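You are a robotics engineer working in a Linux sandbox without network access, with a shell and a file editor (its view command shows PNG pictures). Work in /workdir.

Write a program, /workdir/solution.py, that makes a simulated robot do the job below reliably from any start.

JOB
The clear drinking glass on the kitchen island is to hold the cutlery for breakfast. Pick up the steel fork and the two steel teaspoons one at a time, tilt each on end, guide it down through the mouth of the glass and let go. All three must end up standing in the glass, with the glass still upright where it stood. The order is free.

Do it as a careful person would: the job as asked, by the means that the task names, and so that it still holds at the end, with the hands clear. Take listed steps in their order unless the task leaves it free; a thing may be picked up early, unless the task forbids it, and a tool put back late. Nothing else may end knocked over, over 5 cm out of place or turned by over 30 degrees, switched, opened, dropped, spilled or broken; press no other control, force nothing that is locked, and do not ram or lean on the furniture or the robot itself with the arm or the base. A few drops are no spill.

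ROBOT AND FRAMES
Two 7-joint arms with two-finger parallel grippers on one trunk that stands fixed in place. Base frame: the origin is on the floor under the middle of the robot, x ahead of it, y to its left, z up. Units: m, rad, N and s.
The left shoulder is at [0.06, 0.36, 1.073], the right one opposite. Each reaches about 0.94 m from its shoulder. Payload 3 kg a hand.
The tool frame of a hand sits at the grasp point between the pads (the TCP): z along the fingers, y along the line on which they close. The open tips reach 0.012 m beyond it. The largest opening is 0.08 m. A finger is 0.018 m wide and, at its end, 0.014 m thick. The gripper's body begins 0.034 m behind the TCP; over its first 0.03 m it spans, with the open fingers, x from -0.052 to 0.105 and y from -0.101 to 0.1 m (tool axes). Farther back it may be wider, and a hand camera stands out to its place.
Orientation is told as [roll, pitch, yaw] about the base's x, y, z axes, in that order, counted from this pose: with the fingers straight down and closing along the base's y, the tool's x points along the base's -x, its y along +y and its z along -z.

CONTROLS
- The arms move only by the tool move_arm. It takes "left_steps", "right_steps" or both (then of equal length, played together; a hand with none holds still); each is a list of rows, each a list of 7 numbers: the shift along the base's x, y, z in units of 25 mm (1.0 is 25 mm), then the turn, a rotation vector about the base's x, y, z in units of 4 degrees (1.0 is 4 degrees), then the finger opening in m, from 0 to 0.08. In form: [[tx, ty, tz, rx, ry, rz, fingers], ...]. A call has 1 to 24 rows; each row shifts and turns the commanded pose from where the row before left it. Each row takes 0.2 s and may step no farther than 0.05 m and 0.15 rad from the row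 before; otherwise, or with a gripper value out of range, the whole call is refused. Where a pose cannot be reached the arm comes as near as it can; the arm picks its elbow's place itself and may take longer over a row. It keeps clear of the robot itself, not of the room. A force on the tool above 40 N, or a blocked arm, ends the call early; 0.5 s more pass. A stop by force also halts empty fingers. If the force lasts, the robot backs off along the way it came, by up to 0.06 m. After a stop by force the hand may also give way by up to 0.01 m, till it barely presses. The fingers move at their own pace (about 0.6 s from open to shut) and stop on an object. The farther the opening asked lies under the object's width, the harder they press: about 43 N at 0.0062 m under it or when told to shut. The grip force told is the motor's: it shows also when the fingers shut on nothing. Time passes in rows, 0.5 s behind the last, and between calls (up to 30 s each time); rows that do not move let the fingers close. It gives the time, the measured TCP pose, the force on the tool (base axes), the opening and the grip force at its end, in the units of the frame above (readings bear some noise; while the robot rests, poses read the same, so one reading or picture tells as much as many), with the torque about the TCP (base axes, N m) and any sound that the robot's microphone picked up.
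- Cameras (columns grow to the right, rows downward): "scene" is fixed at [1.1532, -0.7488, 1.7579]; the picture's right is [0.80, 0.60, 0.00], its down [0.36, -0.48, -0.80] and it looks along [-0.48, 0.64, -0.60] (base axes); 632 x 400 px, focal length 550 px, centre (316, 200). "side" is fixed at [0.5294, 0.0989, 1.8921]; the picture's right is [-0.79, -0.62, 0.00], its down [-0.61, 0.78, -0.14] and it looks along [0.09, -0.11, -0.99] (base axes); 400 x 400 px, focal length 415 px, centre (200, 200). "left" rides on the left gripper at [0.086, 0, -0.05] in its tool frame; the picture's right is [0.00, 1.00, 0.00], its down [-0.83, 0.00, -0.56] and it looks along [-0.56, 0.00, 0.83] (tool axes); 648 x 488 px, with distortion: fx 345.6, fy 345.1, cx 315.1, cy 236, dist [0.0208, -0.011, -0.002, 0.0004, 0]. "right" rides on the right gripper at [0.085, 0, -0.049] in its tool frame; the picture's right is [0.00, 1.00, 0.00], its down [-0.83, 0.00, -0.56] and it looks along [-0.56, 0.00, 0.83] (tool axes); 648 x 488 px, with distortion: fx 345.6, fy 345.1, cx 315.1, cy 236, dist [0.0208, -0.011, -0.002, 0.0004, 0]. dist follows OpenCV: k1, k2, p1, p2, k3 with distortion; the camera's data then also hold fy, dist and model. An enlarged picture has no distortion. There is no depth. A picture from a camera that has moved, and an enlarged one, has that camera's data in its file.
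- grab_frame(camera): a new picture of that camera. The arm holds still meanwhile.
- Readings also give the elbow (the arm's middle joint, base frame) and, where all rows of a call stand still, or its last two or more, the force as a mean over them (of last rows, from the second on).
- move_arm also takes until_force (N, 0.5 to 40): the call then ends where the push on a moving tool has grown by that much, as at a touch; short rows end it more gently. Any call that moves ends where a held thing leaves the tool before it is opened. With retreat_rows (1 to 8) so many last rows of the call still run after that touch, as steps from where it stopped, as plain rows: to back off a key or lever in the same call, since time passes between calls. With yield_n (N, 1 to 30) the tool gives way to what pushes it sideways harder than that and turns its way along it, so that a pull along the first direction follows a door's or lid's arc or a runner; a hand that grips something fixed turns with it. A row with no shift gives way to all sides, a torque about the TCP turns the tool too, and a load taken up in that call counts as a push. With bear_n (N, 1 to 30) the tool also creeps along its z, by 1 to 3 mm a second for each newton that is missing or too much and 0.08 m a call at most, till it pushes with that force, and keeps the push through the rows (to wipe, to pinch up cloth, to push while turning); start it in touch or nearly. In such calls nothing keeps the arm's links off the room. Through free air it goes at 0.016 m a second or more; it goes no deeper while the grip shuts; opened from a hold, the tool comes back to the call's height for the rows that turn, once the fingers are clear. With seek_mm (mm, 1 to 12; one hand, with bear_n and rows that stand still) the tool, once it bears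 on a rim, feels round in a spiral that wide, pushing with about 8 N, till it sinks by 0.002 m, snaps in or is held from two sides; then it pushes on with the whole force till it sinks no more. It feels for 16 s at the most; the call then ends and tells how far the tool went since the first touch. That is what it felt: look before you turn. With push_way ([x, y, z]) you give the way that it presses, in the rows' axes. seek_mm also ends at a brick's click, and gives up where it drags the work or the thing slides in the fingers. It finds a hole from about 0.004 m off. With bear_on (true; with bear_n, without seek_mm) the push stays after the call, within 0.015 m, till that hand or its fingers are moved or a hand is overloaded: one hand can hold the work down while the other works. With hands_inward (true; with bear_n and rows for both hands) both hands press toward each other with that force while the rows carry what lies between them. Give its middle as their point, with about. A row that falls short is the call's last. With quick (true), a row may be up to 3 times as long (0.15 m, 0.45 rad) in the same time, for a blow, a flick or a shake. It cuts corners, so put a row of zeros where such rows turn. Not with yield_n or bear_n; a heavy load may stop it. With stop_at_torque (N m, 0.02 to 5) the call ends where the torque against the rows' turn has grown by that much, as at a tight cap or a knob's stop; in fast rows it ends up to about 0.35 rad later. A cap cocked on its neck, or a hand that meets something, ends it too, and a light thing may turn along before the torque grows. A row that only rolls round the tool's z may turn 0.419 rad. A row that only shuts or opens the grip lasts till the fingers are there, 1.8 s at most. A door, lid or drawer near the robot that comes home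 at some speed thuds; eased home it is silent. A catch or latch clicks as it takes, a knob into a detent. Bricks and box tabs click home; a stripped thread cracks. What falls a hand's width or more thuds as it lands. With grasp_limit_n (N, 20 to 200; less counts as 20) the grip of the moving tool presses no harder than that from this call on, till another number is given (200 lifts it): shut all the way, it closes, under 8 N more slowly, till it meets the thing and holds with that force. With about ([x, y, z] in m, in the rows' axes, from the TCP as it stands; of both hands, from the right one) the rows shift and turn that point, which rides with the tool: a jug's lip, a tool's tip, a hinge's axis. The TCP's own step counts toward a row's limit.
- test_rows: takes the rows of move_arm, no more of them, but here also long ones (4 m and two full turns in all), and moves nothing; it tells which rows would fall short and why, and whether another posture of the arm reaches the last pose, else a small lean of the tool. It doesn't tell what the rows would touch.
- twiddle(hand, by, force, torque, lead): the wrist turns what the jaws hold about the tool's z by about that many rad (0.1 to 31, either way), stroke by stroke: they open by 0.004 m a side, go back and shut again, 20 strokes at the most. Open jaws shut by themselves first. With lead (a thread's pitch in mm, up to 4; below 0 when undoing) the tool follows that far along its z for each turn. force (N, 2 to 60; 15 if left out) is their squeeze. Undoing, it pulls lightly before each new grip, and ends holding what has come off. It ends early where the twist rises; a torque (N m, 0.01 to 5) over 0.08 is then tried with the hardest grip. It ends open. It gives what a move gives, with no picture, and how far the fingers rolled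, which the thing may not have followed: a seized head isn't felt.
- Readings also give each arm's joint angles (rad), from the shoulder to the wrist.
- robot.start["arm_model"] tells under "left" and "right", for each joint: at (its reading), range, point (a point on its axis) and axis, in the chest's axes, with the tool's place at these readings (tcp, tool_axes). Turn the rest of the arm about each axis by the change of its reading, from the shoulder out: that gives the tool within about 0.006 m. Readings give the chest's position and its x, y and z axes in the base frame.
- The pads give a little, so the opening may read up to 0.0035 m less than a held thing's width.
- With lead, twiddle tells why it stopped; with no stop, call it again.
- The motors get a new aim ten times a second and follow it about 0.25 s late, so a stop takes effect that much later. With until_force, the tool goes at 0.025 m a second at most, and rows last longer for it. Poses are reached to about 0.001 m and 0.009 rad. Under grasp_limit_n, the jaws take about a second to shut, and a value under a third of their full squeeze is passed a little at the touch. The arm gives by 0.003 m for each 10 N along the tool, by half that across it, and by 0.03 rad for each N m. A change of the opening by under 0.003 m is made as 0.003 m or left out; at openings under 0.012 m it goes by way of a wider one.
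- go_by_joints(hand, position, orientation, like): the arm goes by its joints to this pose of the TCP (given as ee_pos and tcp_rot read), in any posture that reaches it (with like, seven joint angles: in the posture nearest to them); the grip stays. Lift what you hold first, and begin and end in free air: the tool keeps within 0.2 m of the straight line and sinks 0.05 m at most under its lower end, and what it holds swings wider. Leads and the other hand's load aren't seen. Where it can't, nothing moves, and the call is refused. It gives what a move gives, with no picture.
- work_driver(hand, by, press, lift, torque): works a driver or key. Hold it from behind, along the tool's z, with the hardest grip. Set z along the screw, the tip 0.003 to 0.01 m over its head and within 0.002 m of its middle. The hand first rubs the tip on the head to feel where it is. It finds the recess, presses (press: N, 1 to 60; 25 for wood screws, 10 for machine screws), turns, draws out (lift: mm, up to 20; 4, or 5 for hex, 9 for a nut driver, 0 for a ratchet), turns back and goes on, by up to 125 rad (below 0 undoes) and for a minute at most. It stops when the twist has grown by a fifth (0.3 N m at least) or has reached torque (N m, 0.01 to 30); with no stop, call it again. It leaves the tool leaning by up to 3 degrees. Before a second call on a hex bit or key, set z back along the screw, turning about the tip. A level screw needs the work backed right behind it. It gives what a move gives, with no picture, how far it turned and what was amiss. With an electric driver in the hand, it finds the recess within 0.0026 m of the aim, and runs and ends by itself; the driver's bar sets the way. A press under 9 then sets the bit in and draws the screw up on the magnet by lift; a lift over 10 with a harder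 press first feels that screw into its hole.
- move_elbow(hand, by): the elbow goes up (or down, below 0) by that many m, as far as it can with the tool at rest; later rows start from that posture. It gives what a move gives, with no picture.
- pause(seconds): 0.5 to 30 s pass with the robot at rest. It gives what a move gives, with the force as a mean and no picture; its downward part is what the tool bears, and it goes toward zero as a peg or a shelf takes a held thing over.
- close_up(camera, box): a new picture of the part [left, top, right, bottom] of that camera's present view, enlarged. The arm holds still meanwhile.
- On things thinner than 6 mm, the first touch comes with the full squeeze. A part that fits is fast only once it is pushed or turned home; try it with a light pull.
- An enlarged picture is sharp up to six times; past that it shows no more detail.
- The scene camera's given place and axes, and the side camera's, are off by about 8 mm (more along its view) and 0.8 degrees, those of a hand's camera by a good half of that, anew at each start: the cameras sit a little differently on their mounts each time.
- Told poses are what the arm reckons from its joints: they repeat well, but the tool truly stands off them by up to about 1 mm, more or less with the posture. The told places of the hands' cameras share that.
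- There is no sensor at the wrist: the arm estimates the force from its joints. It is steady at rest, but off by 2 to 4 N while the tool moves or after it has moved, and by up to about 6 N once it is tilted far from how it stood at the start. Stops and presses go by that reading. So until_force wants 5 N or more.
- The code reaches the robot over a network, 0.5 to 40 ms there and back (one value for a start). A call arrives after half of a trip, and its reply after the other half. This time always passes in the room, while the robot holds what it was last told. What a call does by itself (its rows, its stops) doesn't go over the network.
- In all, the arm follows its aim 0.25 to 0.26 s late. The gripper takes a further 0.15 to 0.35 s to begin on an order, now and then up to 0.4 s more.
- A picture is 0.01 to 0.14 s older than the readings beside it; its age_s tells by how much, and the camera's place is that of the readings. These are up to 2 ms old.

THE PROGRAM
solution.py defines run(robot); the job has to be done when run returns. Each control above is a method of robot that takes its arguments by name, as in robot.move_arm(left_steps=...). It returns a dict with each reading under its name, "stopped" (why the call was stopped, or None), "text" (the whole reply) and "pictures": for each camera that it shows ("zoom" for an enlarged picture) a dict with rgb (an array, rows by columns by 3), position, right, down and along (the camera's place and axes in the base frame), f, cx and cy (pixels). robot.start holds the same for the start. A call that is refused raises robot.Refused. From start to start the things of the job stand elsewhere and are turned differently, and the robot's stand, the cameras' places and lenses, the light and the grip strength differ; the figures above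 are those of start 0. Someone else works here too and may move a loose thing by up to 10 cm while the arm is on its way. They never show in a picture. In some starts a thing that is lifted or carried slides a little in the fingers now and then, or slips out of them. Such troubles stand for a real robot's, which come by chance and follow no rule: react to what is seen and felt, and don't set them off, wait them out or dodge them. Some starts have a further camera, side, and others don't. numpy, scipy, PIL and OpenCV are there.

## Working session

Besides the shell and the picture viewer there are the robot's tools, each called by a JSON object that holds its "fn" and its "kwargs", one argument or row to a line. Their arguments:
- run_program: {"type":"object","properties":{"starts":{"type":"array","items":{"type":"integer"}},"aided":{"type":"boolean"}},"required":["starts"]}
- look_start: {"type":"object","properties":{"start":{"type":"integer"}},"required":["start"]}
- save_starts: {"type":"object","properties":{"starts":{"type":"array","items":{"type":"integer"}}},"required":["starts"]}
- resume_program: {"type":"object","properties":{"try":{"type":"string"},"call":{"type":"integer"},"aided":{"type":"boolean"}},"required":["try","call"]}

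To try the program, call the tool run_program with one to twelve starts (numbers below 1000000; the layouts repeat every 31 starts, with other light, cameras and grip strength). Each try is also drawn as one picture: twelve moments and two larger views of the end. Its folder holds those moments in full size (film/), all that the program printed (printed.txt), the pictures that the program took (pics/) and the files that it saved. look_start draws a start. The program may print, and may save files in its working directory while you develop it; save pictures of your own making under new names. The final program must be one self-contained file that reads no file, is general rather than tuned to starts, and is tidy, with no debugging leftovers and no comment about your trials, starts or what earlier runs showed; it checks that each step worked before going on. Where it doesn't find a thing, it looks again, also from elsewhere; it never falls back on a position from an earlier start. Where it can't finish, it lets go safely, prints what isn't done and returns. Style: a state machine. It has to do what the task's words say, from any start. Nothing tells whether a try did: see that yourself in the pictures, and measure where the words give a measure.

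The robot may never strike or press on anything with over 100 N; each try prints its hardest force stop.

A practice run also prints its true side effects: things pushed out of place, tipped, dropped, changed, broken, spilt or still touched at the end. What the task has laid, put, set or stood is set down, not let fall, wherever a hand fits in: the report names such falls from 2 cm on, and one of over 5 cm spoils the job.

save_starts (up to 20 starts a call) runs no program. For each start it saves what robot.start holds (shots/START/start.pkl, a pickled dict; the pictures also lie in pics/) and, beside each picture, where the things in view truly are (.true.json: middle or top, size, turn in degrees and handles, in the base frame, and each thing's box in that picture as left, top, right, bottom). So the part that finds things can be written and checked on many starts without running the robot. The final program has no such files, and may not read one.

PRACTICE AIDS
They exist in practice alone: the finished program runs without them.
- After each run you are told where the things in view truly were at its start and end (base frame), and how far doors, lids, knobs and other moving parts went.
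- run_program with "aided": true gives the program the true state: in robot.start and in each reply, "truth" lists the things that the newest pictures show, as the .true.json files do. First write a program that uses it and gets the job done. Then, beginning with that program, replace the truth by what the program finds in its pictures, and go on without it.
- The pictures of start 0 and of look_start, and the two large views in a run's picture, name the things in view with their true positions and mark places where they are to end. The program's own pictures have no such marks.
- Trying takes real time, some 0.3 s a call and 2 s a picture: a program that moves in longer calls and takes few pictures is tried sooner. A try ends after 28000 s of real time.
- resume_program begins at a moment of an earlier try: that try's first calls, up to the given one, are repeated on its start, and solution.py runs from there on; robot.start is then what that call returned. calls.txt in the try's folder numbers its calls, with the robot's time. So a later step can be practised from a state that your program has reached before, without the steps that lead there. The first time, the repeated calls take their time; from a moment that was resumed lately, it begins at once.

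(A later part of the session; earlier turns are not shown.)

{"fn": "run_program", "kwargs": {
  "starts": [0,1],
  "aided": true
}}

```text
start 0: the program ran to its end; ended at 235 s after 160 calls; force stops 0; side effects: none; picture: runs/005_start0/film.png
truly, at the start (base frame, m): fork middle [0.767, 0.208, 0.921], turned -32.0 degrees; tumbler middle [0.77, 0.041, 0.956], turned 151.0 degrees; teaspoon middle [0.793, -0.056, 0.917], turned -166.0 degrees; teaspoon middle [0.619, -0.174, 0.917], turned 99.0 degrees
truly, at the end (base frame, m): fork middle [0.788, 0.052, 1.005], turned -149.0 degrees; tumbler middle [0.766, 0.039, 0.956], turned 149.0 degrees; teaspoon middle [0.795, 0.044, 0.985], turned -133.0 degrees; teaspoon middle [0.783, 0.063, 0.985], turned -167.0 degrees
truly, parts that move: island middle top drawer slides from 0 (shut) to 360 (open) mm: 0 at the start, 0 to 0 on the way, 0 at the end; island middle second drawer slides from 0 (shut) to 360 (open) mm: 0 at the start, 0 to 0 on the way, 0 at the end; island right drawer slides from 0 (shut) to 360 (open) mm: 0 at the start, 0 to 0 on the way, 0 at the end; island left drawer slides from 0 (shut) to 360 (open) mm: 0 at the start, 0 to 0 on the way, 0 at the end; kitchen scale tare button slides from 0 (shut) to 2 (open) mm: -0 at the start, -0 to -0 on the way, -0 at the end
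(0.756, 0.204, 0.921), -8.0, 0)
  [129] t=186.7 l n=4 [0.7351 0.2002 1.0327] h=1 l=21 r=-0 gap=28.1 F=[0.8, 0.5, -1.7]  
STATE survey 
  [131] t=189.8 l n=13 [0.6513 0.2104 1.2014] h=87 l=15 r=-0 gap=28.1 F=[1.2, 0.7, -1.0]  
  [132] t=192.9 l n=13 [0.5608 0.2205 1.3399] h=-180 l=8 r=0 gap=28.1 F=[0.8, -0.4, -0.4]  
  [134] t=195.0 r n=8 [ 0.561  -0.2184  1.3393] h=-180 l=8 r=0 gap=19.8 F=[0.7, -0.2, -1.6]  
STATE choose 
STATE approach fork left s=-25 f=0 l=34 r=0 c=0.52 
  [139] t=198.7 r n=8 [ 0.4207 -0.4786  1.3388] h=-151 l=0 r=-0 gap=19.8 F=[0.4, -0.3, -1.0]  
  [141] t=202.0 l n=14 [0.6493 0.2133 1.2035] h=83 l=21 r=0 gap=28.1 F=[0.6, 0.8, 1.0]  
  [142] t=206.1 l n=14 [0.7324 0.2073 1.0413] h=-8 l=34 r=-0 gap=28.1 F=[0.1, -0.4, -1.0]  
STATE inspect 
STATE take 
  [144] t=208.2 l n=8 [0.7322 0.2073 0.931 ] h=-8 l=34 r=0 gap=28.1 F=[1.8, 0.7, 0.8]  
  [145] t=210.7 l n=11 [0.7318 0.2077 0.9256] h=-8 l=34 r=0 gap=28.1 F=[1.3, -0.4, -0.2] STOP stopped in row 10 (left hand): the force on the tool changed by as much as was asked; the commanded pose now l 
  [146] t=211.8 l n=1 [0.7318 0.2077 0.9257] h=-8 l=34 r=0 gap=7.6 F=[1.0, -0.2, -0.7] | fork in tool [18 -1 17] pitch 34  
  [147] t=212.9 l n=3 [0.7313 0.2074 0.9552] h=-8 l=34 r=0 gap=7.6 F=[1.6, 1.2, -1.0] | fork in tool [17 -1 18] pitch 34  
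STATE carry 
  [149] t=218.7 l n=23 [0.6845 0.1456 1.0549] h=113 l=-0 r=0 gap=7.6 F=[-0.4, 0.5, 0.4] | fork in tool [18  0 18] pitch 34  
  [150] t=223.6 l n=22 [0.6718 0.0712 1.1543] h=-155 l=-58 r=-0 gap=7.3 F=[2.7, 2.8, -0.8] | fork in tool [12  0 17] pitch 37  
STATE take_aim 
  [152] t=225.6 l n=4 [0.7453 0.0293 1.1347] h=-155 l=-56 r=0 gap=7.3 F=[1.4, 2.8, 2.2] | fork in tool [12  0 17] pitch 36  
STATE lower 
  [153] t=227.4 l n=7 [0.7563 0.0349 1.0716] h=-154 l=-50 r=0 gap=7.3 F=[0.3, 0.6, 0.5] | fork in tool [12  0 17] pitch 36  
  [154] t=228.6 l n=1 [0.7563 0.0349 1.0717] h=-154 l=-50 r=0 gap=20.5 F=[0.3, 0.5, 1.0]  
      truth ('fork', (0.788, 0.052, 1.005), -149.0, 62)
      truth ('teaspoon', (0.783, 0.063, 0.985), -167.0, 69)
      truth ('teaspoon', (0.795, 0.044, 0.985), -132.0, 71)
  [155] t=230.1 l n=5 [0.7461 0.0292 1.1343] h=-155 l=-56 r=0 gap=20.5 F=[2.8, 0.6, 0.8]  
      truth ('teaspoon', (0.795, 0.044, 0.985), -133.0, 71)
STATE choose 
STATE finish 
  [158] t=233.3 l n=13 [0.56   0.2198 1.34  ] h=180 l=8 r=-0 gap=20.5 F=[0.2, -0.3, -0.5]  
  [160] t=235.5 r n=8 [ 0.5602 -0.2178  1.339 ] h=-180 l=8 r=0 gap=19.8 F=[-0.4, -1.8, -0.8]

start 1: the program ran to its end; ended at 215 s after 144 calls; force stops 0; side effects: none; picture: runs/005_start1/film.png
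truly, at the start (base frame, m): fork middle [0.66, 0.225, 0.921], turned 68.0 degrees; tumbler middle [0.9, -0.035, 0.956], turned -106.0 degrees; teaspoon middle [0.698, -0.055, 0.917], turned -161.0 degrees; teaspoon middle [0.628, -0.216, 0.917], turned 14.0 degrees
truly, at the end (base frame, m): fork middle [0.922, -0.026, 1.005], turned -155.0 degrees; tumbler middle [0.9, -0.035, 0.956], turned -106.0 degrees; teaspoon middle [0.927, -0.022, 0.987], turned -177.0 degrees; teaspoon middle [0.924, -0.025, 0.986], turned 176.0 degrees
truly, parts that move: island middle top drawer slides from 0 (shut) to 360 (open) mm: 0 at the start, 0 to 0 on the way, 0 at the end; island middle second drawer slides from 0 (shut) to 360 (open) mm: 0 at the start, 0 to 0 on the way, 0 at the end; island right drawer slides from 0 (shut) to 360 (open) mm: 0 at the start, 0 to 0 on the way, 0 at the end; island left drawer slides from 0 (shut) to 360 (open) mm: 0 at the start, 0 to 0 on the way, 0 at the end
=14 l=12 r=0 gap=28.1 F=[-1.1, -0.1, -3.0]  
  [113] t=165.9 r n=4 [0.6999 0.1256 1.0519] h=14 l=12 r=0 gap=28.1 F=[0.2, -0.1, -2.8]  
STATE survey 
  [115] t=168.9 l n=8 [0.5589 0.2203 1.3401] h=-180 l=8 r=-0 gap=80.2 F=[-1.4, -0.5, 0.4]  
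  [117] t=172.1 r n=13 [ 0.6312 -0.0434  1.2033] h=-81 l=10 r=0 gap=28.1 F=[0.6, -0.3, -1.9]  
  [118] t=175.3 r n=13 [ 0.5595 -0.2208  1.3389] h=180 l=8 r=-0 gap=28.1 F=[0.1, -0.6, -2.9]  
STATE choose 
STATE approach fork right s=-25 f=0 l=34 r=0 c=0.03 
  [123] t=178.8 l n=8 [0.4194 0.48   1.3401] h=152 l=-0 r=0 gap=80.2 F=[-2.3, -0.3, -0.7]  
  [125] t=182.3 r n=15 [ 0.6179 -0.0422  1.2035] h=-76 l=21 r=0 gap=28.1 F=[-0.6, -1.2, 0.2]  
  [126] t=186.0 r n=15 [0.6731 0.1263 1.0413] h=22 l=34 r=-0 gap=28.1 F=[-1.5, 0.3, -1.4]  
STATE inspect 
STATE take 
  [128] t=188.1 r n=8 [0.6728 0.126  0.931 ] h=22 l=34 r=-0 gap=28.1 F=[-0.7, 0.9, -1.2]  
  [129] t=190.6 r n=11 [0.6727 0.126  0.9257] h=22 l=34 r=-0 gap=28.1 F=[-1.5, 1.9, -0.6] STOP stopped in row 10 (right hand): the force on the tool changed by as much as was asked; the commanded pose now  
  [130] t=191.9 r n=1 [0.6726 0.126  0.9258] h=22 l=34 r=-0 gap=8.0 F=[-1.6, 1.9, -0.8] | fork in tool [19  1 19] pitch 34  
  [131] t=193.0 r n=3 [0.6732 0.1253 0.9556] h=22 l=34 r=-0 gap=8.0 F=[0.7, 1.5, -3.3] | fork in tool [18  0 19] pitch 34  
STATE carry 
  [133] t=198.4 r n=21 [ 0.7534 -0.0074  1.0637] h=-70 l=-13 r=0 gap=8.0 F=[0.1, -0.2, -2.3] | fork in tool [19  0 19] pitch 34  
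  [134] t=202.9 r n=20 [ 0.8589 -0.1248  1.1579] h=-159 l=-59 r=-0 gap=8.0 F=[-3.0, 2.0, -3.0] | fork in tool [18 -1 18] pitch 34  
STATE take_aim 
  [136] t=204.9 r n=4 [ 0.8812 -0.0431  1.1427] h=-159 l=-58 r=-0 gap=8.0 F=[-3.1, 2.9, -2.5] | fork in tool [19  0 19] pitch 35  
STATE lower 
  [137] t=206.8 r n=7 [ 0.8927 -0.0379  1.0788] h=-159 l=-52 r=0 gap=8.0 F=[-3.0, 0.7, 0.0] | fork in tool [18  0 18] pitch 35  
  [138] t=207.9 r n=1 [ 0.8928 -0.038   1.0784] h=-159 l=-52 r=0 gap=19.8 F=[-2.6, 0.7, 0.4]  
      truth ('fork', (0.922, -0.026, 1.005), -155.0, 63)
      truth ('teaspoon', (0.924, -0.025, 0.986), 176.0, 71)
      truth ('teaspoon', (0.927, -0.022, 0.987), -177.0, 71)
  [139] t=209.4 r n=5 [ 0.8811 -0.0427  1.1415] h=-159 l=-58 r=0 gap=19.8 F=[-2.4, 2.8, -1.4]  
STATE choose 
STATE finish 
  [142] t=211.8 l n=8 [0.5592 0.2196 1.3393] h=-179 l=8 r=-0 gap=80.2 F=[-1.8, -2.9, -0.1]  
  [144] t=214.8 r n=12 [ 0.5603 -0.2205  1.3422] h=-180 l=8 r=0 gap=19.8 F=[-0.1, -1.1, 0.2]
```

```bash
cd /workdir && ls . src dev runs && wc -l src/*.py dev/*.py && cat src/a_geometry.py
```

```text
.:
dev
mont.py
pics
runs
shots
solution.py
src
start0
summ.py
v

dev:
aided.py
base.py
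e1.py
e2.py
meas.py
meas2.py
off1.py
ortho.py
pk.py
spy.py

runs:
003_start0
004_start0
005_start0
005_start1

src:
a_geometry.py
b_plan.py
d_rig.py
e_job.py
  312 src/a_geometry.py
  297 src/b_plan.py
   90 src/d_rig.py
  166 src/e_job.py
   32 dev/aided.py
   45 dev/base.py
   23 dev/e1.py
   37 dev/e2.py
   25 dev/meas.py
   20 dev/meas2.py
   29 dev/off1.py
   19 dev/ortho.py
    9 dev/pk.py
   38 dev/spy.py
 1142 total
"""Stand a fork and two teaspoons in a drinking glass.

A piece is taken by its handle with the fingers leaning towards its head, so that the hand
camera sees all of it. It is tilted on end, lowered head first along the near wall of the glass
and let go leaning slightly away from the hand; so the pieces come to rest against the far rim
and the near side stays free for the next. A piece that cannot be taken that way is first laid
over to a place where it can.

A tool pose is [x, y, z, heading, lean, roll]. At zero lean and roll the fingers point down and
the camera's side of the hand faces the heading; the lean swings the fingers towards the heading.
"""
from dataclasses import dataclass, replace

import cv2
import numpy as np
from scipy import ndimage
from scipy.spatial.transform import Rotation

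MM = 0.001
DEG = np.pi / 180

WORKTOP_HEIGHT = 0.91       # as expected of a kitchen island; the fingertips feel the true height

GLASS_HEIGHT = 92 * MM
GLASS_RADIUS = 39 * MM
GLASS_FLOOR = 12 * MM
GLASS_INSIDE = (32 * MM, 36 * MM)   # inner radius at the floor and at the rim

# Along each piece from the handle's end to the tip: place, half width, height when lying (mm).
PROFILES = {
    "teaspoon": np.array([
        (-64, 1.5, 2), (-62.5, 3.3, 2), (-60, 4.2, 2), (-45, 4.1, 2.3), (-30, 3.6, 5.3),
        (-10, 2.8, 9.3), (10, 2.1, 12.6), (18, 1.9, 13), (23, 2.6, 12), (26, 7, 11),
        (30, 10.3, 10.5), (36, 12.8, 10.5), (44, 13.8, 10.5), (52, 12.8, 10.5), (59, 10.2, 10.7),
        (64, 6.8, 11), (67, 3.5, 11)]) * MM,
    "fork": np.array([
        (-97, 2, 2), (-95.5, 4.2, 2), (-92, 5.6, 2), (-72, 5.4, 2.5), (-55, 4.9, 4.8),
        (-30, 3.9, 8.3), (-5, 2.8, 11.3), (12, 2.3, 12.5), (19, 2.8, 12), (25, 5, 11),
        (32, 9, 9), (39, 11.4, 7), (48, 12.2, 4), (60, 11.8, 1.3), (68, 11.4, 1.8),
        (78, 11, 6), (88, 10.6, 13), (98, 10.2, 21)]) * MM,
}
WANTED = {"teaspoon": 2, "fork": 1}
BALANCE_POINT = np.array([5, 0, 7]) * MM

PAD_HALF_WIDTH = 9 * MM
PAD_REACH = 12 * MM
FINGER_THICKNESS = 15 * MM

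# The hand without its fingers as boxes in the tool frame: lowest and highest corner (mm).
HAND_BOXES = np.array([
    [(-22, -104, -115), (22, 104, -34)],
    [(-32, -60, -115), (32, 60, -45)],
    [(-53, -20, -85), (-30, 20, -45)],
    [(74, -18, -87), (112, 18, -49)],
    [(30, -8, -102), (80, 8, -70)],
    [(-47, -47, -300), (47, 47, -110)],
    [(-80, -95, -158), (0, 95, -112)],
]) * MM


def wrap(angle):
    return (angle + np.pi) % (2 * np.pi) - np.pi


def direction(angle):
    return np.stack([np.cos(angle), np.sin(angle), np.zeros_like(angle)], -1)


def turn(axis, angle):
    """Rotation matrices about one unit axis by any array of angles."""
    cross = np.cross(np.eye(3), axis)
    angle = np.asarray(angle, float)[..., None, None]
    return np.eye(3) + np.sin(angle) * cross + (1 - np.cos(angle)) * (cross @ cross)


X_AXIS, Y_AXIS, UP = np.eye(3)


def apply(matrices, vectors):
    return (matrices @ np.asarray(vectors)[..., None])[..., 0]


def tool_axes(poses):
    poses = np.asarray(poses)
    return (turn(UP, poses[..., 3]) @ turn(X_AXIS, poses[..., 5]) @ turn(Y_AXIS, -poses[..., 4])
            @ np.diag([1.0, -1.0, -1.0]))


def raised(poses, height):
    return poses + np.array([0, 0, height, 0, 0, 0])


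def between(start, end, shift, angle):
    """Poses from start (left out) to end, no farther apart than shift and angle."""
    change = end - start
    count = max(1, int(np.ceil(max(np.linalg.norm(change[:3]) / shift,
                                   np.abs(change[3:]).sum() / angle))))
    return start + change * (np.arange(1, count + 1) / count)[:, None]


def densified(stops, shift=20 * MM, angle=0.1):
    return np.concatenate([between(a, b, shift, angle) for a, b in zip(stops, stops[1:])])


def profile_at(kind, along, flipped=False):
    """Half width and height above the worktop at places along a lying piece."""
    places, widths, heights = PROFILES[kind].T
    if flipped:
        neck = np.argmax(heights * (places < 30 * MM))
        slope = (heights[neck] - heights[0]) / (places[neck] - places[0])
        heights = slope * places - heights
        heights = heights - heights.min() + 1.5 * MM
    return np.interp(along, places, widths), np.interp(along, places, heights)


def body_points(kind, flipped=False, spacing=6 * MM):
    """Points on the two edges and the middle line of a piece, in its own frame."""
    first, last = PROFILES[kind][[0, -1], 0]
    along = np.linspace(first, last, int((last - first) / spacing) + 1)
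    width, height = profile_at(kind, along, flipped)
    belly = height.copy()
    if kind == "teaspoon":
        belly += (1 if flipped else -1) * 0.7 * width * (along > 24 * MM)
    return np.concatenate([np.column_stack([along, side * width, level])
                           for side, level in ((-1, height), (1, height), (0, belly))])


def tip_point(kind, flipped=False):
    along = PROFILES[kind][-1, 0]
    return np.array([along, 0, profile_at(kind, along, flipped)[1]])


@dataclass
class Piece:
    """A piece of cutlery; its x axis points to its head. Frame: the base's, or a hand's if held."""
    kind: str
    origin: np.ndarray
    axes: np.ndarray
    flipped: bool = False

    @staticmethod
    def lying(kind, origin, yaw, flipped=False):
        return Piece(kind, np.array(origin, float), turn(UP, yaw), flipped)

    @property
    def yaw(self):
        return np.arctan2(self.axes[1, 0], self.axes[0, 0])

    def place(self, points):
        return self.origin + points @ self.axes.T

    def points(self, spacing=6 * MM):
        return self.place(body_points(self.kind, self.flipped, spacing))

    def into(self, origin, axes):
        return replace(self, origin=(self.origin - origin) @ axes, axes=axes.T @ self.axes)

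    def out_of(self, origin, axes):
        return replace(self, origin=origin + axes @ self.origin, axes=axes @ self.axes)


def standing_piece(kind, glass, azimuth, lift=0.0):
    """A piece at rest in the glass: the tip at the wall, the handle on the rim opposite."""
    tip = tip_point(kind)
    rise = GLASS_HEIGHT - GLASS_FLOOR - 3 * MM - lift
    span = sum(GLASS_INSIDE) - 6 * MM
    along = tip[0] - np.hypot(rise, span)
    chord = tip - [along, 0, profile_at(kind, along)[1]]
    pitch = np.arctan2(rise, span) + np.arctan2(chord[2], chord[0])
    axes = turn(UP, azimuth + np.pi) @ turn(Y_AXIS, pitch)
    foot = (glass - (GLASS_INSIDE[0] - 2 * MM) * direction(azimuth)
            + (GLASS_FLOOR + 3 * MM + lift) * UP)
    return Piece(kind, foot - axes @ tip, axes)


def glass_points(glass):
    ring = GLASS_RADIUS * direction(np.arange(0, 360, 15) * DEG)
    return np.concatenate([glass + ring + height * UP
                           for height in np.linspace(15 * MM, GLASS_HEIGHT, 5)])


def finger_boxes(opening):
    half = opening / 2
    boxes = []
    for near, far, thickness in ((-6 * MM, PAD_REACH, FINGER_THICKNESS), (-34 * MM, -6 * MM, 26 * MM)):
        boxes.append([(-PAD_HALF_WIDTH, half, near), (PAD_HALF_WIDTH, half + thickness, far)])
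        boxes.append([(-PAD_HALF_WIDTH, -half - thickness, near), (PAD_HALF_WIDTH, -half, far)])
    return np.array(boxes)


def tool_boxes(opening, held=None):
    """Boxes in the tool frame around the hand, its fingers and the piece it holds."""
    boxes = [HAND_BOXES, finger_boxes(opening)]
    if held is not None:
        points = held.points().reshape(3, -1, 3).transpose(1, 0, 2)
        boxes.append([(part.min((0, 1)), part.max((0, 1))) for part in np.array_split(points, 6)])
    return np.concatenate(boxes)


def box_clearance(poses, boxes, points):
    """For each pose, the least distance between boxes on the tool and points in the room."""
    clearance = np.full(len(poses), 1.0)
    if len(points):
        local = ((points - poses[:, None, :3]) @ tool_axes(poses)).astype(np.float32)
        for low, high in boxes.astype(np.float32):
            outside = np.maximum(np.maximum(low - local, local - high), 0)
            clearance = np.minimum(clearance, np.sqrt((outside ** 2).sum(-1).min(-1)))
    return clearance


def lowest_point(poses, boxes):
    """For each pose, the height of the lowest corner of boxes on the tool."""
    upward = tool_axes(poses)[:, None, 2, :]
    return poses[:, 2] + np.minimum(upward * boxes[:, 0], upward * boxes[:, 1]).sum(-1).min(-1)


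class Kinematics:
    """One arm's joint model, worked for many poses at once."""

    def __init__(self, model, chest, chest_axes):
        self.rest = np.array(model["at"])
        self.low, self.high = np.array(model["range"]).T
        self.pivots = chest + np.array(model["point"]) @ chest_axes
        self.axes = np.array(model["axis"]) @ chest_axes
        self.axes /= np.linalg.norm(self.axes, axis=1, keepdims=True)
        self.tcp = chest + np.array(model["tcp"]) @ chest_axes
        self.tool = (np.array(model["tool_axes"]) @ chest_axes).T
        self.shoulder = self.pivots[0]
        self.full_reach = (np.linalg.norm(self.pivots[3] - self.shoulder)
                           + np.linalg.norm(self.pivots[5] - self.pivots[3]))

    def forward(self, joints):
        """TCP, tool axes, and a point on and the direction of each joint's axis."""
        rotation = np.broadcast_to(np.eye(3), (len(joints), 3, 3))
        offset = np.zeros((len(joints), 3))
        pivots, axes = [], []
        for pivot, axis, angle in zip(self.pivots, self.axes, (joints - self.rest).T):
            pivots.append(rotation @ pivot + offset)
            axes.append(rotation @ axis)
            rotation = rotation @ turn(axis, angle)
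            offset = pivots[-1] - rotation @ pivot
        return rotation @ self.tcp + offset, rotation @ self.tool, np.stack(pivots, 1), np.stack(axes, 1)

    def bearing(self, points):
        offset = points[..., :2] - self.shoulder[:2]
        return np.arctan2(offset[..., 1], offset[..., 0])

    def wrist_angle(self, poses):
        """The last joint's angle that the poses' headings ask for, roughly."""
        return np.sign(self.axes[6, 2]) * (poses[..., 3] - np.pi - self.bearing(poses))

    def unwound(self, poses):
        """The poses with whole turns added to their headings so as to suit the last joint."""
        poses = np.array(poses)
        excess = self.wrist_angle(poses) - (self.low[6] + self.high[6]) / 2
        poses[..., 3] -= np.sign(self.axes[6, 2]) * (excess - wrap(excess))
        return poses

    def stretch(self, poses):
        """The least distance from shoulder to wrist at which each pose can be had."""
        forward = tool_axes(poses)[:, :, 2]
        wrist = (self.pivots[5] - self.tcp) @ self.tool
        offset = poses[:, :3] + wrist[2] * forward - self.shoulder
        along = (offset * forward).sum(-1)
        across = np.linalg.norm(offset - along[:, None] * forward, axis=-1)
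        return np.hypot(along, across - np.hypot(*wrist[:2]))

    def solve(self, poses):
        """Joint angles for the poses, from an elbow-up posture, and the distance left over."""
        joints = np.tile([0, 0.3, 0, 1.7, 0, 1.4, 0], (len(poses), 1)).astype(float)
        joints[:, 0] = np.sign(self.axes[0, 2]) * self.bearing(poses)
        joints[:, 6] = self.wrist_angle(poses)
        goal = tool_axes(poses)
        for _ in range(30):
            joints = np.clip(joints, self.low + 0.1, self.high - 0.1)
            tcp, tool, pivots, axes = self.forward(joints)
            twist = 0.5 * np.cross(tool, goal, axis=1).sum(-1)
            error = np.concatenate([poses[:, :3] - tcp, 0.3 * twist], -1)
            jacobian = np.concatenate([np.cross(axes, tcp[:, None] - pivots), 0.3 * axes], -1)
            room = np.minimum(joints - self.low, self.high - joints)
            weighted = jacobian * np.clip((room - 0.08) / 0.3, 0.02, 1)[..., None]
            normal = jacobian.transpose(0, 2, 1) @ weighted + 2e-4 * np.eye(6)
            step = apply(weighted, np.linalg.solve(normal, error[..., None])[..., 0])
            joints = joints + step * np.minimum(1, 0.3 / (np.abs(step).max(-1, keepdims=True) + 1e-9))
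        return joints, np.linalg.norm(error, axis=-1)

    def strain(self, poses, obstacles, table):
        """A cost for each pose: 0 if easy, about 1 at the arm's limits, infinite if not to be had."""
        cost = np.full(len(poses), np.inf)
        near = self.stretch(poses) < self.full_reach
        if near.any():
            joints, miss = self.solve(poses[near])
            _, _, pivots, axes = self.forward(joints)
            slack = self.full_reach - np.linalg.norm(pivots[:, 5] - self.shoulder, axis=-1)
            room = np.minimum(joints - self.low, self.high - joints).min(-1)
            clear = link_clearance(pivots, axes, obstacles, table)
            able = (miss < 1 * MM) & (slack > 5 * MM) & (clear > 10 * MM)
            cost[near] = np.where(able, np.exp(-(slack - 5 * MM) / (15 * MM)) + np.exp(-(room - 0.1) / 0.15)
                                  + np.exp(-(clear - 10 * MM) / (15 * MM)), np.inf)
        return cost


def link_clearance(pivots, axes, obstacles, table):
    """The least distance of the wrist and forearm from the worktop and from points in the room."""
    elbow, wrist, across = pivots[:, 3], pivots[:, 5], axes[:, 5]
    centres = np.stack([wrist, wrist + 0.06 * across, wrist - 0.06 * across]
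                       + [wrist + part * (elbow - wrist) for part in (0.25, 0.5, 0.75, 1)], 1)
    distance = centres[..., 2].min(-1) - table
    if len(obstacles):
        gaps = np.linalg.norm(centres[:, :, None] - obstacles[::3], axis=-1)
        distance = np.minimum(distance, gaps.min((1, 2)))
    return distance - 0.065
```

```bash
cd /workdir && cat src/b_plan.py src/d_rig.py
```

```text
# ---------------------------------------------------------------------------------- planning

HANDLE_LEAN = 34 * DEG      # puts the hand camera squarely over a lying piece
ENTRY_LEAN = 6 * DEG        # of a piece on end, away from the hand, as it enters the glass
RELEASE_LEANS = np.array([6, 12, 18, 24]) * DEG
RELEASE_OPENING = 20 * MM

# Places along a piece where it may be taken (mm), each with a cost.
HANDLE_GRIPS = {"teaspoon": {-24: 0, -32: 0.3, -40: 0.8}, "fork": {-25: 0, -38: 0.2, -50: 0.6}}
OTHER_GRIPS = {
    "teaspoon": {-57: 1.6, -45: 1.2, -30: 0.4, -15: 0.1, 0: 0, 10: 0.1, 44: 0.7, 53: 1.3},
    "fork": {-88: 2.0, -70: 1.4, -50: 0.5, -30: 0.2, -10: 0, 6: 0.1, 46: 1.2},
}


@dataclass
class Grip:
    """A way to take a piece. With a target it is laid over to there, else it goes in the glass."""
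    hand: str
    along: float
    facing: float       # 0 with the camera on the head's side, pi with it on the handle's
    lean: float
    roll: float
    opening: float
    cost: float = 0.0
    target: Piece = None

    def pose_on(self, piece):
        pose = np.array([0, 0, 0, piece.yaw + self.facing, self.lean, self.roll])
        height = profile_at(piece.kind, self.along, piece.flipped)[1]
        pose[2] = -lowest_point(pose[None], finger_boxes(self.opening))[0]
        axes = tool_axes(pose)
        corner = axes @ [-PAD_HALF_WIDTH * np.clip(self.lean / (15 * DEG), -1, 1), 0, PAD_REACH]
        corner += axes[:, 2] * min(0.0, (height - pose[2] - corner[2]) / axes[2, 2]) * (self.roll != 0)
        pose[:2] -= corner[:2]
        pose[:3] += piece.place(np.array([self.along, 0, 0]))
        return pose

    def depth_on(self, piece):
        """How far the pads reach below the piece's middle line."""
        height = profile_at(piece.kind, self.along, piece.flipped)[1]
        return height - (self.opening / 2 + FINGER_THICKNESS) * abs(np.sin(self.roll))


class Scene:
    """What is known of the island just now."""

    def __init__(self):
        self.table = WORKTOP_HEIGHT
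        self.glass = None       # the middle of its foot
        self.lying = []
        self.standing = []      # (kind, azimuth towards which it leans)
        self.room = None        # on GRID: the distance to the nearest clutter or edge
        self.clutter = np.zeros((0, 3))

    def contents(self):
        return [standing_piece(kind, self.glass, azimuth, 6 * MM * layer)
                for layer, (kind, azimuth) in enumerate(self.standing)]

    def tall_points(self):
        return np.concatenate([glass_points(self.glass), self.clutter]
                              + [piece.points(15 * MM) for piece in self.contents()])

    def low_points(self, without=None):
        return np.concatenate([np.zeros((0, 3))] + [piece.points(12 * MM) for piece in self.lying
                                                    if piece is not without])

    def top(self):
        return self.tall_points()[:, 2].max()

    def room_at(self, points):
        cells = ((points[..., :2] - GRID_CORNER) / GRID_STEP).reshape(-1, 2).T
        return ndimage.map_coordinates(self.room, cells, order=1).reshape(points.shape[:-1])


class Planner:
    def __init__(self, arms, scene):
        self.arms = arms
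        self.scene = scene

    def grip_costs(self, hand, poses, opening, piece):
        """The cost of bringing the open hand down to each pose, from clearance and reach."""
        arm, scene = self.arms[hand], self.scene
        poses = arm.unwound(poses)
        tall, low = scene.tall_points(), scene.low_points(piece)
        whole = tool_boxes(opening)
        wide = box_clearance(poses, whole, tall)
        if any(kind == "fork" for kind, _ in scene.standing):
            for height in (0.04, 0.08):
                wide = np.minimum(wide, box_clearance(raised(poses, height), whole, tall))
        narrow = np.minimum(box_clearance(poses, whole, low),
                            lowest_point(poses, HAND_BOXES) - scene.table)
        cost = (2 * np.exp(-(wide - 8 * MM) / (10 * MM)) + np.exp(-(narrow - 3 * MM) / (4 * MM)))
        cost[(wide < 8 * MM) | (narrow < 3 * MM)] = np.inf
        for height in (0, 0.05):
            able = np.isfinite(cost)
            cost[able] += arm.strain(raised(poses[able], height), tall, scene.table) / 2
        return cost

    def rated(self, grips, piece):
        """The grips that can be made on the piece, with the cost of making them added, best first."""
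        able = []
        for key in {(grip.hand, grip.opening) for grip in grips}:
            group = [grip for grip in grips if (grip.hand, grip.opening) == key]
            costs = self.grip_costs(key[0], np.array([grip.pose_on(piece) for grip in group]), key[1], piece)
            able += [replace(grip, cost=grip.cost + cost) for grip, cost in zip(group, costs)
                     if np.isfinite(cost)]
        return sorted(able, key=lambda grip: grip.cost)

    @staticmethod
    def handle_grips(kind, hands):
        return [Grip(hand, along * MM, 0.0, HANDLE_LEAN, 0.0, 28 * MM, cost + hands[hand])
                for hand in hands for along, cost in HANDLE_GRIPS[kind].items()]

    def other_grips(self, piece):
        grips = []
        for along, cost in OTHER_GRIPS[piece.kind].items():
            width = 2 * profile_at(piece.kind, along * MM)[0]
            opening = 44 * MM if width > 15 * MM else 24 * MM
            grips += [Grip(hand, along * MM, (facing + skew) * DEG, lean * DEG, roll * DEG, opening,
                           cost + abs(roll) / 12 + abs(skew) / 12 + abs(lean - 20) / 100)
                      for hand in self.arms for facing in (0, 180) for lean in (-15, 0, 20, 34)
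                      for roll, skew in ((0, 0), (-8, 0), (8, 0), (-16, 0), (16, 0), (0, -22), (0, 22))]
        return [grip for grip in grips if grip.depth_on(piece) > (3.5 if grip.roll else 1) * MM]

    def serving_hands(self, piece):
        """The hands that could stand the piece in the glass, each with the cost of that."""
        hands = {}
        for grip in self.handle_grips(piece.kind, dict.fromkeys(self.arms, 0.0)):
            if grip.cost == 0:
                pose = grip.pose_on(piece)
                choices = self.releases(grip.hand, piece.into(pose[:3], tool_axes(pose)))
                if choices:
                    hands[grip.hand] = choices[0][0]
        least = min(hands.values(), default=0)
        return {hand: cost - least for hand, cost in hands.items()}

    def ways_to_take(self, piece):
        """Yields grips for the piece, the best first."""
        hands = self.serving_hands(piece)
        if not hands:
            return
        direct = self.rated(self.handle_grips(piece.kind, hands), piece)
        yield from (grip for grip in direct if grip.cost < 1.6)
        places = self.places_for(piece, hands)
        grips = self.rated(self.other_grips(piece), piece)
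        relays = []
        for hand in self.arms:
            for grip in [grip for grip in grips if grip.hand == hand][:4]:
                relays += self.laid_over(grip, piece, places)
        relays += [grip for grip in direct if grip.cost >= 1.6]
        yield from sorted(relays, key=lambda grip: grip.cost + (1.2 if grip.target else 0))

    def places_for(self, piece, hands):
        """Free places from which one of the hands could take the piece by its handle, with costs."""
        scene = self.scene
        others = np.concatenate([scene.low_points(piece), scene.tall_points()])[:, :2]
        places = []
        for x in np.arange(0.56, 0.88, 0.04):
            for y in np.arange(-0.32, 0.33, 0.04):
                for yaw in np.arange(0, 360, 20) * DEG:
                    place = Piece.lying(piece.kind, (x, y, scene.table), yaw, piece.flipped)
                    points = place.points(30 * MM)
                    room = scene.room_at(points).min()
                    if room > 30 * MM:
                        gap = np.linalg.norm(points[:, None, :2] - others, axis=-1).min()
                        if gap > 45 * MM:
                            way = np.linalg.norm(place.origin - piece.origin)
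                            places.append((np.exp(-(room - 30 * MM) / (25 * MM)) + 1.5 * way
                                           + 0.5 * np.exp(-(gap - 45 * MM) / (25 * MM)), place))
        if not places:
            return []
        best = np.full(len(places), np.inf)
        for grip in self.handle_grips(piece.kind, hands):
            if grip.cost == hands[grip.hand]:
                poses = np.array([grip.pose_on(place) for _, place in places])
                best = np.minimum(best, grip.cost + 2 * self.grip_costs(grip.hand, poses, grip.opening, piece))
        return [(cost + extra, place) for (cost, place), extra in zip(places, best) if extra < 1.2]

    def laid_over(self, grip, piece, places):
        """The grip with the best of the places as its target, in a list that is empty if none suits."""
        if not places:
            return []
        arm = self.arms[grip.hand]
        poses = arm.unwound([grip.pose_on(place) for _, place in places])
        swing = np.abs(poses[:, 3] - arm.unwound(grip.pose_on(piece))[3])
        costs = ([cost for cost, _ in places] + 0.15 * swing
                 + self.grip_costs(grip.hand, poses, grip.opening, piece))
        best = np.argmin(costs)
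        if not np.isfinite(costs[best]):
            return []
        return [replace(grip, cost=grip.cost + costs[best], target=places[best][1])]

    def lifted(self, hand, poses, level, held=None):
        """The poses raised till the hand and its load are above a level, and drawn in to stay in reach."""
        arm = self.arms[hand]
        poses = np.array(poses, ndmin=2)
        poses[:, 2] += np.maximum(0, level - lowest_point(poses, tool_boxes(40 * MM, held)))
        for _ in range(3):
            excess = np.maximum(0, arm.stretch(poses) - (arm.full_reach - 8 * MM))
            poses[:, :3] -= excess[:, None] * direction(arm.bearing(poses))
        return poses

    def routes(self, hand, start, goal, levels, opening, held=None):
        """Yields paths from start to goal that keep clear of the room, crossing at the given levels."""
        arm, scene = self.arms[hand], self.scene
        boxes, tall = tool_boxes(opening, held), scene.tall_points()
        margin = min(30 * MM, box_clearance(np.array([start, goal]), boxes, tall).min() - 3 * MM)
        middle = (start + goal) / 2
        middle[4:] = 0
        offset = middle[:2] - arm.shoulder[:2]
        middle[:2] = arm.shoulder[:2] + offset * min(1.0, 0.66 / np.linalg.norm(offset))
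        turned = [np.r_[middle[:3], pose[3], 0, 0] for pose in (start, goal)]
        for level in levels:
            ends = self.lifted(hand, [start, goal], level, held)
            for stops in ([], [middle], turned):
                crossing = densified([ends[0], *stops, ends[1]])
                path = np.concatenate([densified([start, ends[0]]), self.lifted(hand, crossing, level, held),
                                       densified([ends[1], goal])])
                if box_clearance(path, boxes, tall).min() >= margin:
                    yield path

    def releases(self, hand, held):
        """Poses at which the held piece may be let go in the glass, as (cost, pose), best first."""
        arm, scene, glass = self.arms[hand], self.scene, self.scene.glass
        tip = held.place(tip_point(held.kind, held.flipped))
        spine = np.linalg.norm(held.place(BALANCE_POINT) - tip)
        contents = np.concatenate([np.zeros((0, 3))] + [piece.points(3 * MM) for piece in scene.contents()])
        fixed = np.concatenate([glass_points(glass), contents[::4]])
        whole = tool_boxes(RELEASE_OPENING)
        poses, costs = [], []
        for lean in RELEASE_LEANS:
            for side in np.arange(-70, 71, 10) * DEG:
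                ahead = arm.bearing(glass) + side
                pose = np.array([0, 0, 0, ahead + np.pi, upright_lean(held) + lean, 0])
                axes = tool_axes(pose)
                body = (held.points(4 * MM) - tip) @ axes.T
                for back, across in FOOT_PLACES if scene.standing else FOOT_PLACES[:2]:
                    foot = glass - back * direction(ahead) + across * direction(ahead + np.pi / 2)
                    gap = drop_gap(body + foot + GLASS_FLOOR * UP, glass, contents)
                    if np.isfinite(gap):
                        pose[:3] = foot + (GLASS_FLOOR + gap) * UP - axes @ tip
                        poses.append(pose.copy())
                        fall = gap + spine * (np.cos(lean) - 1)
                        astray = max([abs(wrap(ahead - azimuth)) for _, azimuth in scene.standing], default=0)
                        costs.append(fall / (12 * MM) + 0.3 * abs(side) + 1.5 * min(astray, 1.0)
                                     + (21 * MM - back + abs(across)) / 0.05 + 0.3 * (lean == ENTRY_LEAN))
        if not poses:
            return []
        poses, costs = np.array(poses), np.array(costs)
        for _ in range(10):
            tight = box_clearance(poses, whole, fixed) < 5 * MM
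            poses[tight, 2] += 3 * MM
            costs[tight] += 0.25
        costs[tight | (lowest_point(poses, HAND_BOXES) < scene.table + 15 * MM)] = np.inf
        costs[box_clearance(poses, HAND_BOXES, np.concatenate([scene.low_points(), scene.clutter])) < 8 * MM] = np.inf
        for stage in (poses, entry_poses(poses, held, glass)):
            able = np.isfinite(costs)
            costs[able] += arm.strain(stage[able], fixed, scene.table) / 2
        return [(costs[i], poses[i]) for i in np.argsort(costs) if np.isfinite(costs[i])]


# Where a tip may go down, from the glass's middle: towards the hand, and across.
FOOT_PLACES = np.array([(21, 0), (16, 0), (16, -7), (16, 7), (8, 0), (6, -11), (6, 11), (-4, -11), (-4, 11),
                        (-4, 0), (-12, 0)]) * MM


def drop_gap(body, glass, contents):
    """How far above the glass's floor a piece going straight down must stop; infinite if it can't enter."""
    height = body[:, 2] - glass[2]
    inside = height < GLASS_HEIGHT + 10 * MM
    wall = np.interp(height[inside], (GLASS_FLOOR, GLASS_HEIGHT), GLASS_INSIDE)
    if (np.linalg.norm(body[inside, :2] - glass[:2], axis=-1) > wall - 5 * MM).any():
        return np.inf
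    gap = 0.0
    if len(contents):
        over = np.linalg.norm(body[:, None, :2] - contents[:, :2], axis=-1) < 4 * MM
        gap = np.where(over, contents[:, 2] - body[:, None, 2], 0).max()
    return gap + 3 * MM if gap < 45 * MM else np.inf


def upright_lean(held):
    """The tool's lean at which the held piece balances on its tip."""
    spine = held.place(BALANCE_POINT) - held.place(tip_point(held.kind, held.flipped))
    return wrap(np.arctan2(spine[2], spine[0]) + np.pi / 2)


def entry_poses(releases, held, glass):
    """Poses with the piece on end and its tip over the rim, straight above where it will be let go."""
    tip = held.place(tip_point(held.kind, held.flipped))
    poses = np.array(releases)
    poses[..., 4] = upright_lean(held) + ENTRY_LEAN
    poses[..., :3] += tool_axes(releases) @ tip - tool_axes(poses) @ tip
    poses[..., 2] = glass[2] + GLASS_HEIGHT + 15 * MM - (tool_axes(poses) @ tip)[..., 2]
    return poses


# ------------------------------------------------------------------------------------ motion

HANDS = ("left", "right")
FREE_PACE = (40 * MM, 0.14)     # the longest shift and turn of one row
CARRY_PACE = (25 * MM, 0.12)
CLOSE_PACE = (10 * MM, 0.05)
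TOUCH_PACE = (1 * MM, 0.02)
MOST_ROWS = 24


def paced(start, path, pace):
    """The path from start on, cut anew into even steps of the given pace."""
    poses = np.vstack([start, path])
    change = np.diff(poses, axis=0)
    effort = np.maximum(np.linalg.norm(change[:, :3], axis=1) / pace[0], np.abs(change[:, 3:]).sum(1) / pace[1])
    total = np.r_[0, np.cumsum(effort + 1e-9)]
    marks = np.linspace(0, total[-1], max(1, int(np.ceil(total[-1] - 1e-6))) + 1)[1:]
    return np.column_stack([np.interp(marks, total, column) for column in poses.T])


class Rig:
    """The robot's arms, moved along paths of tool poses."""

    def __init__(self, robot):
        self.robot = robot
        self.reading = robot.start
        chest, chest_axes = np.array(self.reading["chest position"]), np.array(self.reading["chest axes"])
        self.arms = {hand: Kinematics(self.reading["arm_model"][hand], chest, chest_axes) for hand in HANDS}
        self.opening = {hand: min(0.08, self.gap(hand)) for hand in HANDS}
        self.aim = {hand: self.arms[hand].unwound(self.measured(hand, np.pi)) for hand in HANDS}

    def frame(self, hand):
        """The measured position and axes of the tool."""
        rotation = Rotation.from_euler("xyz", self.reading[f"{hand}_tcp_rot"]).as_matrix()
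        return np.array(self.reading[f"{hand}_ee_pos"]), rotation @ np.diag([-1.0, 1.0, -1.0])

    def measured(self, hand, near_heading):
        position, axes = self.frame(hand)
        heading, roll, pitch = Rotation.from_matrix(axes @ np.diag([1.0, -1.0, -1.0])).as_euler("ZXY")
        return np.r_[position, near_heading + wrap(heading - near_heading), -pitch, roll]

    def gap(self, hand):
        return self.reading[f"{hand}_finger_gap"]

    def holds(self, hand):
        return self.opening[hand] == 0 and self.gap(hand) > 1.5 * MM

    def rows(self, hand, poses):
        poses = np.vstack([self.aim[hand], poses])
        axes = tool_axes(poses)
        turns = Rotation.from_matrix(axes[1:] @ axes[:-1].transpose(0, 2, 1)).as_rotvec()
        return np.column_stack([np.diff(poses[:, :3], axis=0) / (25 * MM), turns / (4 * DEG),
                                np.full(len(turns), self.opening[hand])]).tolist()

    def reaches(self, hand, path):
        """Whether the robot itself finds that the arm can follow the path."""
        marks = np.unique(np.linspace(0, len(path) - 1, MOST_ROWS).round().astype(int))
        try:
            reply = self.robot.test_rows(**{f"{hand}_steps": self.rows(hand, path[marks])})
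        except self.robot.Refused:
            return False
        return "fall short" not in reply["text"]

    def move(self, paths, pace, **options):
        """Plays a path for one hand or both; tells whether they arrived."""
        paths = {hand: paced(self.aim[hand], path, pace) for hand, path in paths.items()}
        length = max(len(path) for path in paths.values())
        for part in np.array_split(np.arange(length), int(np.ceil(length / MOST_ROWS))):
            poses = {hand: path[np.minimum(part, len(path) - 1)] for hand, path in paths.items()}
            steps = {f"{hand}_steps": self.rows(hand, poses[hand]) for hand in poses}
            self.reading = self.robot.move_arm(**steps, **options)
            arrived = not self.reading["stopped"]
            for hand in poses:
                heading = poses[hand][:, 3].mean()
                measured = self.measured(hand, heading)
                error = measured - poses[hand][-1]
                arrived &= np.linalg.norm(error[:3]) < 6 * MM and np.abs(error[3:]).max() < 0.04
                self.aim[hand] = poses[hand][-1] if arrived else measured
            if not arrived:
                return False
        return True

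    def set_fingers(self, hand, opening):
        self.opening[hand] = opening
        self.reading = self.robot.move_arm(**{f"{hand}_steps": [[0, 0, 0, 0, 0, 0, opening]]})

    def picture(self, camera):
        return self.robot.grab_frame(camera=camera)["pictures"][camera]
```

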